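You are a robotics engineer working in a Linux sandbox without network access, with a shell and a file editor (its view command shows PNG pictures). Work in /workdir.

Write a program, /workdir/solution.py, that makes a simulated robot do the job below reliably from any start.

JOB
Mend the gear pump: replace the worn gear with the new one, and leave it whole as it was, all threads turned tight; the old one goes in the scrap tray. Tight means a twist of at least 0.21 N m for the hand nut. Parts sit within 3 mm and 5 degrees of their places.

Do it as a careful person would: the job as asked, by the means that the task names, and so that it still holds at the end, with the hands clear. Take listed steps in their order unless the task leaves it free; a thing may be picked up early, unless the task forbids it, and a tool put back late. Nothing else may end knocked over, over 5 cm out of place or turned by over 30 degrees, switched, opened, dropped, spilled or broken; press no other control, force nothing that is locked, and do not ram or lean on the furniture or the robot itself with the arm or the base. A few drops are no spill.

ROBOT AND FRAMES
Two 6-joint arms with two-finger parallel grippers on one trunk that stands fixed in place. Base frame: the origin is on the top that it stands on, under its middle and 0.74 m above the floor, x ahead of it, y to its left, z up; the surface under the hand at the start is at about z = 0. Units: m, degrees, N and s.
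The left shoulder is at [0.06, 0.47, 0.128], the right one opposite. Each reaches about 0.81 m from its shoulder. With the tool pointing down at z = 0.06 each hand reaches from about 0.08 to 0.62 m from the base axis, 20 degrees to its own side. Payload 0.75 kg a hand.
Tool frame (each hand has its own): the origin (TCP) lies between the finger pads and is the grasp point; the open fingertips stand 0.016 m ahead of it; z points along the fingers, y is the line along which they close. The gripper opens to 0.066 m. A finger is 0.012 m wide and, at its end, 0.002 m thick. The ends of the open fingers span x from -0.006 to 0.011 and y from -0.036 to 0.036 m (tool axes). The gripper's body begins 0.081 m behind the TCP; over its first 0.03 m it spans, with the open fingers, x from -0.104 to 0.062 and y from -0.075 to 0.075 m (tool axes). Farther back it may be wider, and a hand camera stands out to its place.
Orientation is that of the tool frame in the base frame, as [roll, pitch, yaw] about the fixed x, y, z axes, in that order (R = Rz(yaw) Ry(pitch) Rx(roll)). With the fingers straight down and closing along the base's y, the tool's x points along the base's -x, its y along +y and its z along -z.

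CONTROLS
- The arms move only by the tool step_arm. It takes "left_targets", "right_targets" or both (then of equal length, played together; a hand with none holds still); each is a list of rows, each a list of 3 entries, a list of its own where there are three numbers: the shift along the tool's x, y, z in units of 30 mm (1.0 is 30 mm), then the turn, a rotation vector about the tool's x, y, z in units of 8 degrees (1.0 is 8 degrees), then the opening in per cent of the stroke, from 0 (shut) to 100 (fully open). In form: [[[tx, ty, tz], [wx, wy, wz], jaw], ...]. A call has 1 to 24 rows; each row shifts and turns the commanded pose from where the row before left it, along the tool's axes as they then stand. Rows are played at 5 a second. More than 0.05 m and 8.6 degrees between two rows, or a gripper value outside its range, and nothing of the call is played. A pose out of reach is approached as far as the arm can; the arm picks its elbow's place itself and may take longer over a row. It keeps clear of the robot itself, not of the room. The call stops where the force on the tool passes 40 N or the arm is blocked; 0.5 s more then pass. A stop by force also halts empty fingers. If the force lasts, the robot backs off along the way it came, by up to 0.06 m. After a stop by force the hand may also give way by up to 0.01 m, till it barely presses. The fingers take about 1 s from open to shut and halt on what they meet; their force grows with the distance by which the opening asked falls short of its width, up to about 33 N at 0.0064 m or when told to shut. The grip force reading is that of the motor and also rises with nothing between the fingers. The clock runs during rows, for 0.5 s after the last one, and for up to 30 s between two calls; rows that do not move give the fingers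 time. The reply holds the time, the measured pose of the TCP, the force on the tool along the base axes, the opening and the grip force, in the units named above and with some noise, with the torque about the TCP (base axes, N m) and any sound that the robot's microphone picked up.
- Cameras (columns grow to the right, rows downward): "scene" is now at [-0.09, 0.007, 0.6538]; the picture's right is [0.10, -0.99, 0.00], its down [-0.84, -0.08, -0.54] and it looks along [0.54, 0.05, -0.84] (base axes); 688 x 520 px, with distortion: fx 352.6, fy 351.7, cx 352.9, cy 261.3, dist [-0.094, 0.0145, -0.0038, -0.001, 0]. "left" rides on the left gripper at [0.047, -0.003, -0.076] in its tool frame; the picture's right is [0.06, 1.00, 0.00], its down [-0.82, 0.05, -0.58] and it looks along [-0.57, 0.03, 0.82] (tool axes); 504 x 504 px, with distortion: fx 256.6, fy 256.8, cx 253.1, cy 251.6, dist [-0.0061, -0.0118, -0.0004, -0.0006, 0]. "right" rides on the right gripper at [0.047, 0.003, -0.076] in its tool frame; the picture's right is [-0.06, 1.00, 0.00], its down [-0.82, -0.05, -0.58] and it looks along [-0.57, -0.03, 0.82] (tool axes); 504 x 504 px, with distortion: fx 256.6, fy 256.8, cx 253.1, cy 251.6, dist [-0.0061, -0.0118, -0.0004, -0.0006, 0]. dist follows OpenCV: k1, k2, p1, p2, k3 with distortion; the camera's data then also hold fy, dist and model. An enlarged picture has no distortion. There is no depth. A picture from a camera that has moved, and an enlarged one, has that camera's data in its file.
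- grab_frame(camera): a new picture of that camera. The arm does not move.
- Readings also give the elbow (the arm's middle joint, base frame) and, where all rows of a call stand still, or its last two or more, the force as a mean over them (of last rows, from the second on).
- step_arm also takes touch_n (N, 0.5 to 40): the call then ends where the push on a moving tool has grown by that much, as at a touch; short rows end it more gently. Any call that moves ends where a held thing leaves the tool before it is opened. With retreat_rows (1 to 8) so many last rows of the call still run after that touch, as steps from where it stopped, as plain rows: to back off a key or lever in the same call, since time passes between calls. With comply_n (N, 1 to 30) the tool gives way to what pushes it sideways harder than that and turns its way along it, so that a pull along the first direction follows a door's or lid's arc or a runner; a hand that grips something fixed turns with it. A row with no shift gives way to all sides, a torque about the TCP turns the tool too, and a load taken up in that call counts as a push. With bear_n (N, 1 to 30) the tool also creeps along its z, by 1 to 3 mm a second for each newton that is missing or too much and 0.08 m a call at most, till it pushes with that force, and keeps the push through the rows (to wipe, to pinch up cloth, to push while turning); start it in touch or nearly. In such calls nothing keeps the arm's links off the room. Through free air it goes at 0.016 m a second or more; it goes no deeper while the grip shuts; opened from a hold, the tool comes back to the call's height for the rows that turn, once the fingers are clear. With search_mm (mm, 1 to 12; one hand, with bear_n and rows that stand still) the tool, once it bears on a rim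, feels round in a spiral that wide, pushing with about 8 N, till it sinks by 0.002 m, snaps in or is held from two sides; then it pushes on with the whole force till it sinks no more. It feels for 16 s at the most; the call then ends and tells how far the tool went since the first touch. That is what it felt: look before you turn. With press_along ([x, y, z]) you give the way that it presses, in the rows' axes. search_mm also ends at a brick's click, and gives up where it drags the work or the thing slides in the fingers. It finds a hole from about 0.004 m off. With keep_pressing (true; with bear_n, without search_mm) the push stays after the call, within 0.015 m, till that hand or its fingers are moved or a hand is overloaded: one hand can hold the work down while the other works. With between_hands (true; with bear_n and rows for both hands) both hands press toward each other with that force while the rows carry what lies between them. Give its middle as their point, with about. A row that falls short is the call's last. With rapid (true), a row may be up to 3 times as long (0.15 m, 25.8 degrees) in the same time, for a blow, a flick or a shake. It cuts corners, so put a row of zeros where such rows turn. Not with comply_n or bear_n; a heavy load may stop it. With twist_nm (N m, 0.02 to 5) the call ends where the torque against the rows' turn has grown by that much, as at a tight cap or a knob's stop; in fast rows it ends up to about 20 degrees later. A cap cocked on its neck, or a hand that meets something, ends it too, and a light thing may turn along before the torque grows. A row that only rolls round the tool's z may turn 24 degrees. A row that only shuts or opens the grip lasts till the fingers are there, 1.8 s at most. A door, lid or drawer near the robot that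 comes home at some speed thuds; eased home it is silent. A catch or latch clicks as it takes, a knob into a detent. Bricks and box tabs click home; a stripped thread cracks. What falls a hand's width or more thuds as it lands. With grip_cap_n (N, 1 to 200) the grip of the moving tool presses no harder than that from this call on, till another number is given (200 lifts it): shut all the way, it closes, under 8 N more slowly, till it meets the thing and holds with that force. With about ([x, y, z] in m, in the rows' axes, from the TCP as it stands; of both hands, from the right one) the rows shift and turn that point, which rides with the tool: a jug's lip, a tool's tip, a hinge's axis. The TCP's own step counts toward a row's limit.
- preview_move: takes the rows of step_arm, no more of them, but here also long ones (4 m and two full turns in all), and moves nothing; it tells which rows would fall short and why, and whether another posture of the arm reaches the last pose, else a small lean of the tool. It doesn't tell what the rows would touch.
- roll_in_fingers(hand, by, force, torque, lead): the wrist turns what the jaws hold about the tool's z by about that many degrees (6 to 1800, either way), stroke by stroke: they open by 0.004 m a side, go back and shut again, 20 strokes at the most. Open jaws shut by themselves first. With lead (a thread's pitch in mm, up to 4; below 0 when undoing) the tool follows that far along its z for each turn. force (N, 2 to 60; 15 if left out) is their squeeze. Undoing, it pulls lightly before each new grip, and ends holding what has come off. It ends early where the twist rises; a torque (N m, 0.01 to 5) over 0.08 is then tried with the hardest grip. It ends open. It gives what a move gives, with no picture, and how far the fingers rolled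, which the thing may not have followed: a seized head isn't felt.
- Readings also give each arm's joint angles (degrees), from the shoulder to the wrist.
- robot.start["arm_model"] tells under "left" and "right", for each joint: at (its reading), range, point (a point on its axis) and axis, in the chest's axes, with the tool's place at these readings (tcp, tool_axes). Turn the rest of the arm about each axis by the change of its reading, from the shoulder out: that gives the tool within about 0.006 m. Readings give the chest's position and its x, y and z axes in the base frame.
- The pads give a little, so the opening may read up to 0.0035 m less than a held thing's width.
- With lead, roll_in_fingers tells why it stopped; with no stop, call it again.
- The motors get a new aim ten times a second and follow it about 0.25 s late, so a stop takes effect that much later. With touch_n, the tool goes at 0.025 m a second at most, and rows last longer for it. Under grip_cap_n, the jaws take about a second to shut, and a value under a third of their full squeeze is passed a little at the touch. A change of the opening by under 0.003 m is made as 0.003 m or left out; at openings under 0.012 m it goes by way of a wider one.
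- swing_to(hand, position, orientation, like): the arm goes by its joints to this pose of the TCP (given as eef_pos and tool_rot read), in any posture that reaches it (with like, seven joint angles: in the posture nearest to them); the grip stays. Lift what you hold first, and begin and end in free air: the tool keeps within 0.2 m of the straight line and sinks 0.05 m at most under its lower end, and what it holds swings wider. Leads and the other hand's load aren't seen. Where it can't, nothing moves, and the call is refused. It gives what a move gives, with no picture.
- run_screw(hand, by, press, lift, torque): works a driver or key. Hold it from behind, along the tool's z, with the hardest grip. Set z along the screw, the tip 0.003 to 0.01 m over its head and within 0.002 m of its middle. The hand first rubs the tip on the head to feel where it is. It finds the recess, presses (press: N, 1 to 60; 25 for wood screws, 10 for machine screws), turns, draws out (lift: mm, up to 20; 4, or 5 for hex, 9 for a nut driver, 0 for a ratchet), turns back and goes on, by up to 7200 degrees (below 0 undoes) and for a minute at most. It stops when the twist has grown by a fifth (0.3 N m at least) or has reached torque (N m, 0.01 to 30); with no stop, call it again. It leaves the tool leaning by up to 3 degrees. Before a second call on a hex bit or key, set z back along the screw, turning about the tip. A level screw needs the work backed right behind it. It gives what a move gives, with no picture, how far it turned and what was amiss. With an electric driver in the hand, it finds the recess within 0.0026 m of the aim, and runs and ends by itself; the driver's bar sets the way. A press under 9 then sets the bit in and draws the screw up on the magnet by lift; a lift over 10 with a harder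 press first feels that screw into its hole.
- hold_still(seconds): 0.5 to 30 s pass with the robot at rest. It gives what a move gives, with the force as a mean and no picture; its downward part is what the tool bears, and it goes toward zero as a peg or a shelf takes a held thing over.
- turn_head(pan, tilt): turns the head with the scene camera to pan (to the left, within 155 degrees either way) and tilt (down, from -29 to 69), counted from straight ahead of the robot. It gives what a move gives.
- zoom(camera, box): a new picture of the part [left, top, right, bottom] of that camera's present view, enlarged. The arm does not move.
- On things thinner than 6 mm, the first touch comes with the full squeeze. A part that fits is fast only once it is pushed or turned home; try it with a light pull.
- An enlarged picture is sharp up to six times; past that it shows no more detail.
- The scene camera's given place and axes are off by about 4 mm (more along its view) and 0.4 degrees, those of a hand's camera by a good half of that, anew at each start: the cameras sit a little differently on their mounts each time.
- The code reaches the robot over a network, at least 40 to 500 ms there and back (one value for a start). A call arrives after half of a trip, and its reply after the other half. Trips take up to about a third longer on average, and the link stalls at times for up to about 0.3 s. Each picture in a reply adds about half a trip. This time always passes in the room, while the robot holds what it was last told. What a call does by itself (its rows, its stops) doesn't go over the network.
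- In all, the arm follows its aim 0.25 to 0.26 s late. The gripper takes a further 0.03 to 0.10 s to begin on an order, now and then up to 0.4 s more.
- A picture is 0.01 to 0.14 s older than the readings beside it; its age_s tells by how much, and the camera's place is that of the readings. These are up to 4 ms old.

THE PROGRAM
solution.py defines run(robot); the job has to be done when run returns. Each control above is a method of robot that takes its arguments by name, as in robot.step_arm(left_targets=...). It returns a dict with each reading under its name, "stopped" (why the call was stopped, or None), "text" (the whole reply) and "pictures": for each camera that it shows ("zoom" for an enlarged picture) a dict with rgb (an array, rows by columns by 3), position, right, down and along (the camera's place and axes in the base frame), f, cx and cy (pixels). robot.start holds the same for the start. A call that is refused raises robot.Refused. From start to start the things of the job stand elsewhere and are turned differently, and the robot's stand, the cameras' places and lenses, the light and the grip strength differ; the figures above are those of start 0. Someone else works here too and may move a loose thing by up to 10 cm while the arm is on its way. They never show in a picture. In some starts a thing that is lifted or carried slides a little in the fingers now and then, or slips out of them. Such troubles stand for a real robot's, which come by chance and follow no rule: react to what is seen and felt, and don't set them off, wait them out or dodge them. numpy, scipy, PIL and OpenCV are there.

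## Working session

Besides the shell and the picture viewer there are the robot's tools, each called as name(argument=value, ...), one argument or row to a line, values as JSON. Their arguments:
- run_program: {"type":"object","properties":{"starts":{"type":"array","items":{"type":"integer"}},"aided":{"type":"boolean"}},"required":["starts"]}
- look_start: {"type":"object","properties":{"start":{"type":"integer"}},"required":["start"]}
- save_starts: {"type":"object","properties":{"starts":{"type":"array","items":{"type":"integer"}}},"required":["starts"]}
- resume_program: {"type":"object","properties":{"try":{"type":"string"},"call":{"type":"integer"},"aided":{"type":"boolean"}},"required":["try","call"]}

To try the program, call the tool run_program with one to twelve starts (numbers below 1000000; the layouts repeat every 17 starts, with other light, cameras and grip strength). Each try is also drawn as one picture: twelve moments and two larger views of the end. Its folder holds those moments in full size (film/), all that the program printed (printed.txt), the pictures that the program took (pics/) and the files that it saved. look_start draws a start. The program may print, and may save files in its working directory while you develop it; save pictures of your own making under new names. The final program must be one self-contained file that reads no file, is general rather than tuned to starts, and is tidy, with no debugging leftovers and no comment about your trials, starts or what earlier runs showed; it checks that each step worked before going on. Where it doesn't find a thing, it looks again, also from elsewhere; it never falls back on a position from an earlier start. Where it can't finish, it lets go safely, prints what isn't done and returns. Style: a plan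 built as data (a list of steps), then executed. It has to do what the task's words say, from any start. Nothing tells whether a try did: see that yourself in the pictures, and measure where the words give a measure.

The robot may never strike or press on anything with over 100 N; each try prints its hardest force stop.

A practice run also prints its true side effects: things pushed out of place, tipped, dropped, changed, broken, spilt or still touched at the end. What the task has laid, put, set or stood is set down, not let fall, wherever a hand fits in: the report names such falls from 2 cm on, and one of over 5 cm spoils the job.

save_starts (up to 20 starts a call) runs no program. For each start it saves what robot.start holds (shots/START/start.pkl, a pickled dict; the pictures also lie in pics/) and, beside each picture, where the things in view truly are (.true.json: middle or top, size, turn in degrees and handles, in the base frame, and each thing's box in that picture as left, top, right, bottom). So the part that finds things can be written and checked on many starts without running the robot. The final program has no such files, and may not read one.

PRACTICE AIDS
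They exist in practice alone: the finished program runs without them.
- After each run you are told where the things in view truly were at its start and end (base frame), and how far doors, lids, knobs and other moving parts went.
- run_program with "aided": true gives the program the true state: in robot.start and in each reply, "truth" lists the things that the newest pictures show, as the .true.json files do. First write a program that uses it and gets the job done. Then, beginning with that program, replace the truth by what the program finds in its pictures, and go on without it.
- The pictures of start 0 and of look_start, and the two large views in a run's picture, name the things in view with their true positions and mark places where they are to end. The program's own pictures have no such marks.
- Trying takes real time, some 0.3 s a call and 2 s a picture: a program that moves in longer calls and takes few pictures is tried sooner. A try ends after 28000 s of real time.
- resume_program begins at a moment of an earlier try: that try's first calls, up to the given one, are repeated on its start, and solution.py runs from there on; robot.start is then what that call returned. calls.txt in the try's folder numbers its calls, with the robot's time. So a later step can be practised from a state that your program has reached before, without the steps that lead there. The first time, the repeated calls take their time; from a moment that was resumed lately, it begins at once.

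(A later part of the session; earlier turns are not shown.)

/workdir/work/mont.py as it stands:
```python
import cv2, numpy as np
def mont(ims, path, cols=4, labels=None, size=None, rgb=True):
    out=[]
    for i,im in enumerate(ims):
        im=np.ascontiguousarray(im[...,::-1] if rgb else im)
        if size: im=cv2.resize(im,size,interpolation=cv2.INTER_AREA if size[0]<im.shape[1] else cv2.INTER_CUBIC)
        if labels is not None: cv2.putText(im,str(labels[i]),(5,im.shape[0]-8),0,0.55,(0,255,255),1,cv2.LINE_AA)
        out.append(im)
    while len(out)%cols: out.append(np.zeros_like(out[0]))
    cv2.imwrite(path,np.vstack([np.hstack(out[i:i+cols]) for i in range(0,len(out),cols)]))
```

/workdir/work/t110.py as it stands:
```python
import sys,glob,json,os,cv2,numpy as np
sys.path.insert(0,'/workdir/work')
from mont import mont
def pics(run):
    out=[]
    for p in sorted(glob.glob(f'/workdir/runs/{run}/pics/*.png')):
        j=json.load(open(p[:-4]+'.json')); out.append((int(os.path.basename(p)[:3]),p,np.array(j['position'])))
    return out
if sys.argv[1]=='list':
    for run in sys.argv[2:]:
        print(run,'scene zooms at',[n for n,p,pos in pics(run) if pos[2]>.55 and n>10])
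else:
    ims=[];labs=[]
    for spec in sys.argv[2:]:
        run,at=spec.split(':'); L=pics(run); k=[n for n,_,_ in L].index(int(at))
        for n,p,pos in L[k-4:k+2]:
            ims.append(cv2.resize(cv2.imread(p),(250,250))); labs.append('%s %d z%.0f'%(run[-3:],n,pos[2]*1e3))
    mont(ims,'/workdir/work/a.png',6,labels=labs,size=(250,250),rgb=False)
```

View /workdir/work/a.png

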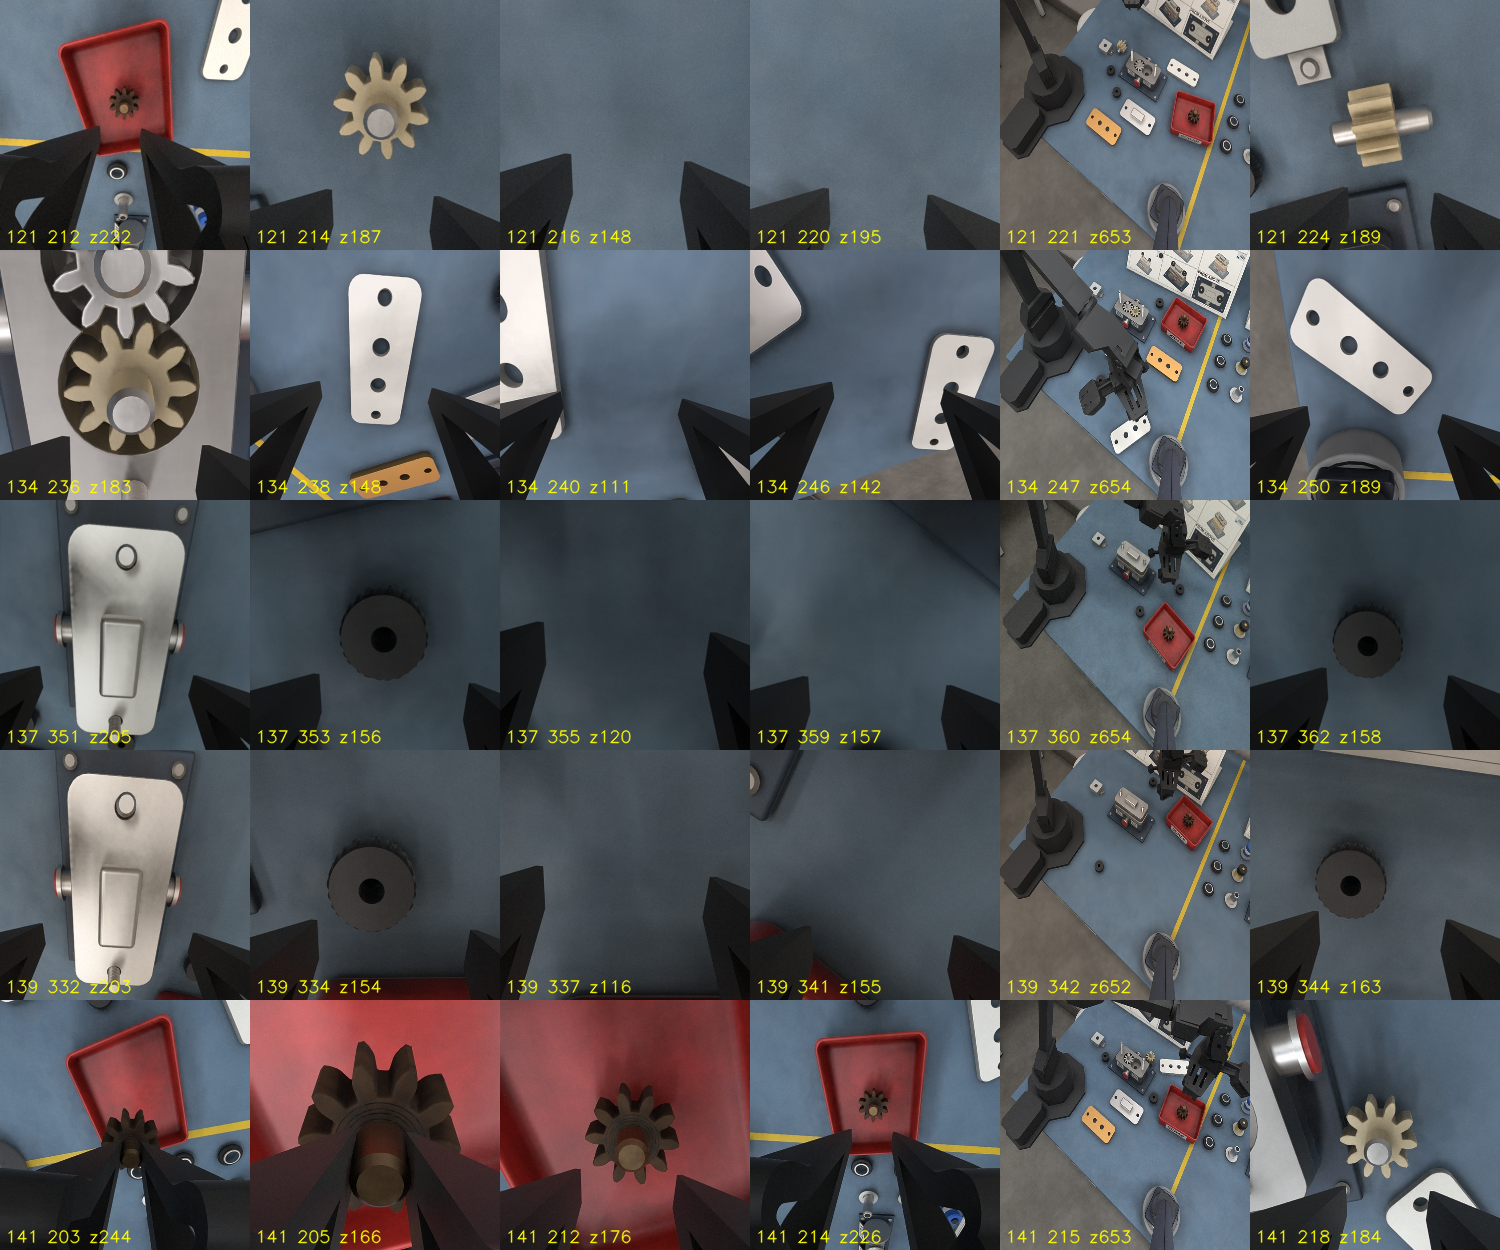

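```bash
cd /workdir && python3 work/t110.py show 057_start141:225 057_start141:236 057_start141:250 && cmp solution.py work/sol_051.py && echo identical && for r in runs/051_start1* runs/057_start1*; do echo "$r: $(tr '\n' '|' < $r/printed.txt | cut -c1-170)"; done
```

```text
identical
runs/051_start120: The pump is mended.|
runs/051_start121: put in the new gear: a part is no longer where it was|The pump is mended.|
runs/051_start122: The pump is mended.|
runs/051_start123: The pump is mended.|
runs/051_start124: The pump is mended.|
runs/051_start125: The pump is mended.|
runs/051_start126: The pump is mended.|
runs/051_start127: The pump is mended.|
runs/051_start128: lift off the wear plate: stopped in row 12 (left hand): the held thing left the tool; the commanded pose is now the measured one|The pump is mended.|
runs/051_start129: lift off the bearing plate: stopped in row 12 (left hand): the held thing left the tool; the commanded pose is now the measured one|The pump is mended.|
runs/051_start130: screw on the right nut: the fingers are not squarely on the nut|The pump is mended.|
runs/051_start131: The pump is mended.|
runs/057_start132: The pump is mended.|
runs/057_start133: go over the left nut again: the arm could not follow|The pump is mended.|
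runs/057_start134: put back the wear plate: a part is no longer where it was|The pump is mended.|
runs/057_start135: The pump is mended.|
runs/057_start136: The pump is mended.|
runs/057_start137: screw on the left nut: a part is no longer where it was|The pump is mended.|
runs/057_start138: The pump is mended.|
runs/057_start139: screw on the left nut: a part is no longer where it was|The pump is mended.|
runs/057_start140: The pump is mended.|
runs/057_start141: put in the new gear: a part is no longer where it was|The pump is mended.|
runs/057_start142: The pump is mended.|
runs/057_start143: The pump is mended.|
```

View /workdir/work/a.png

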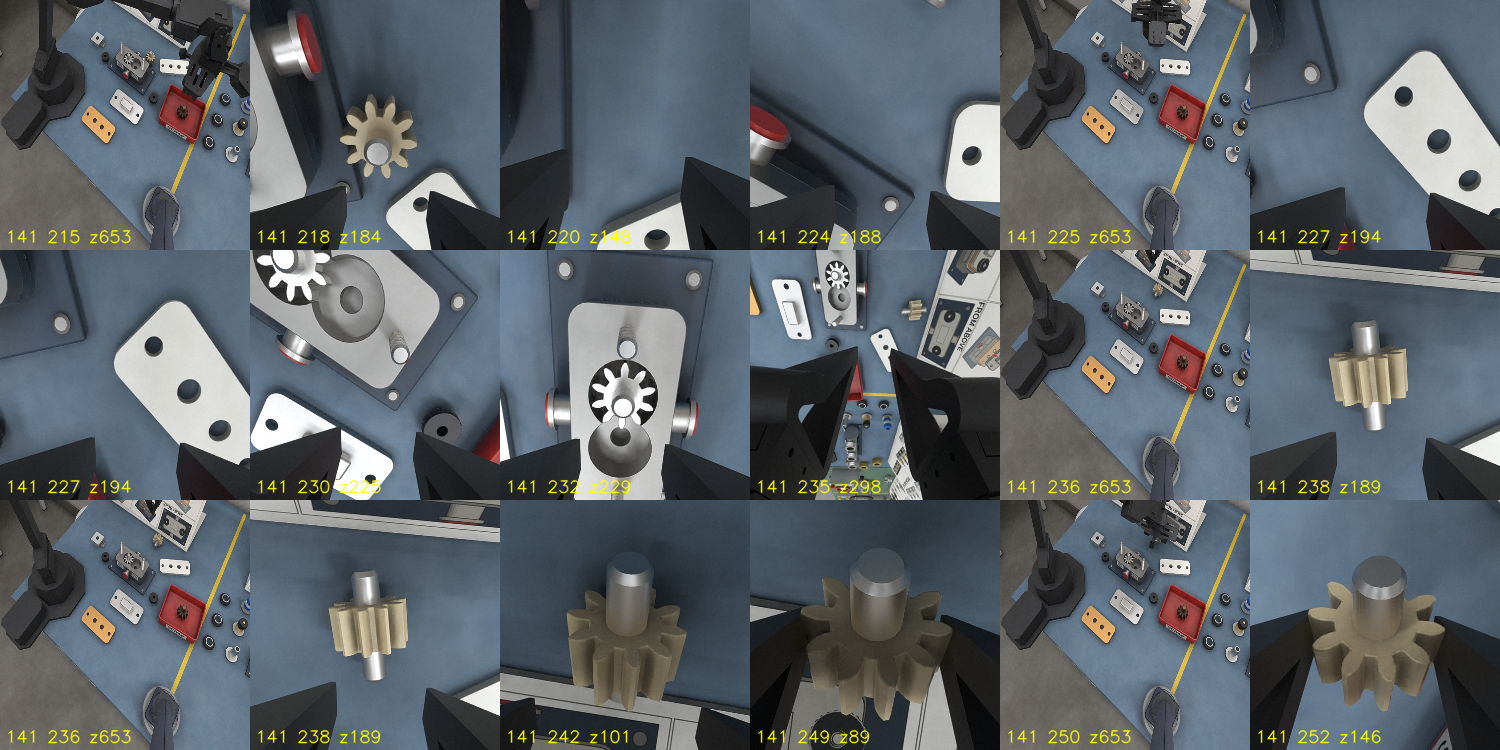

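View /workdir/runs/057_start133/film.png

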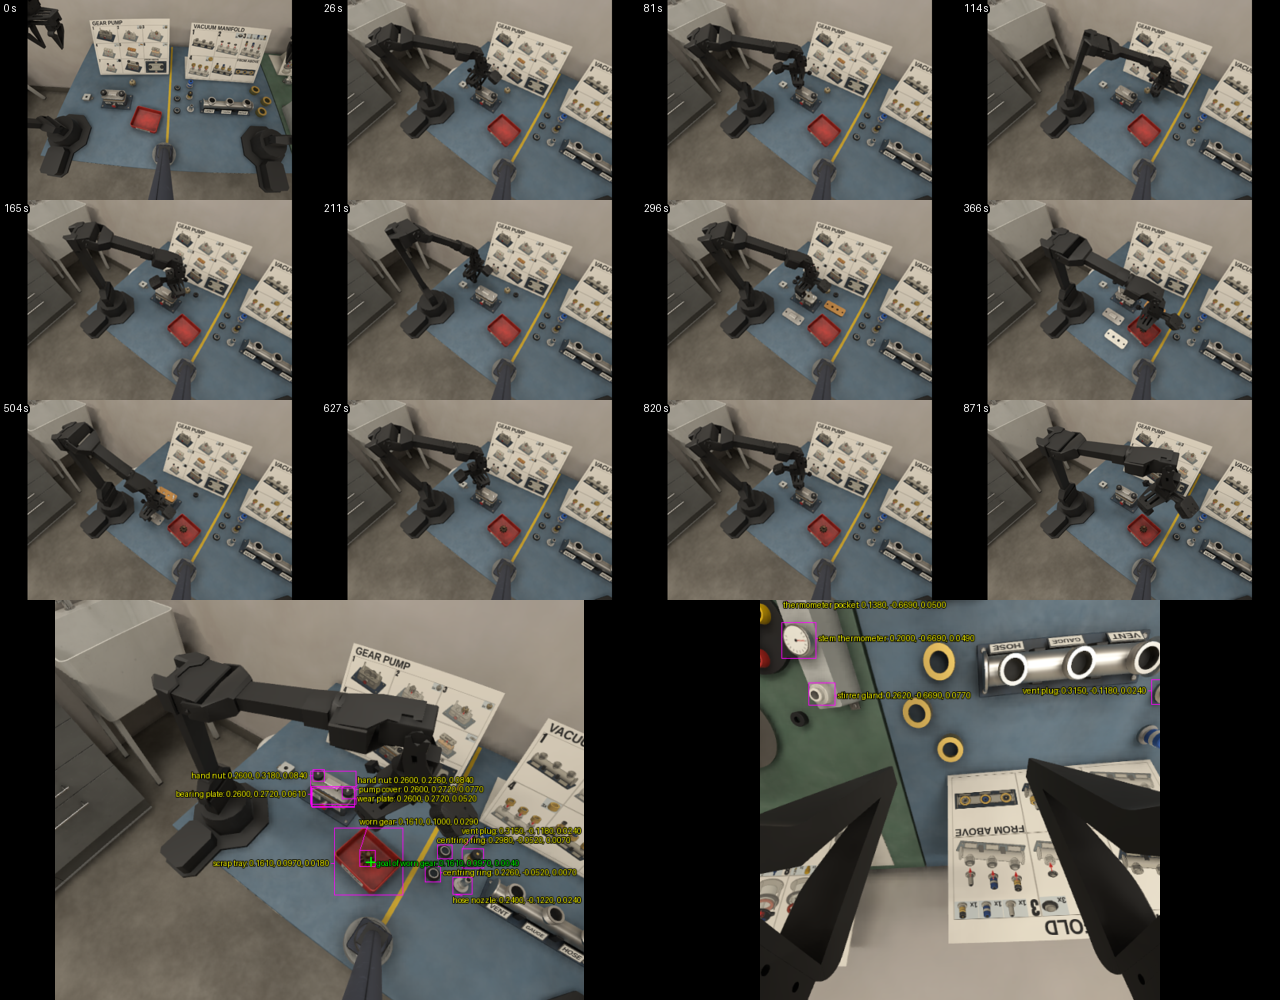

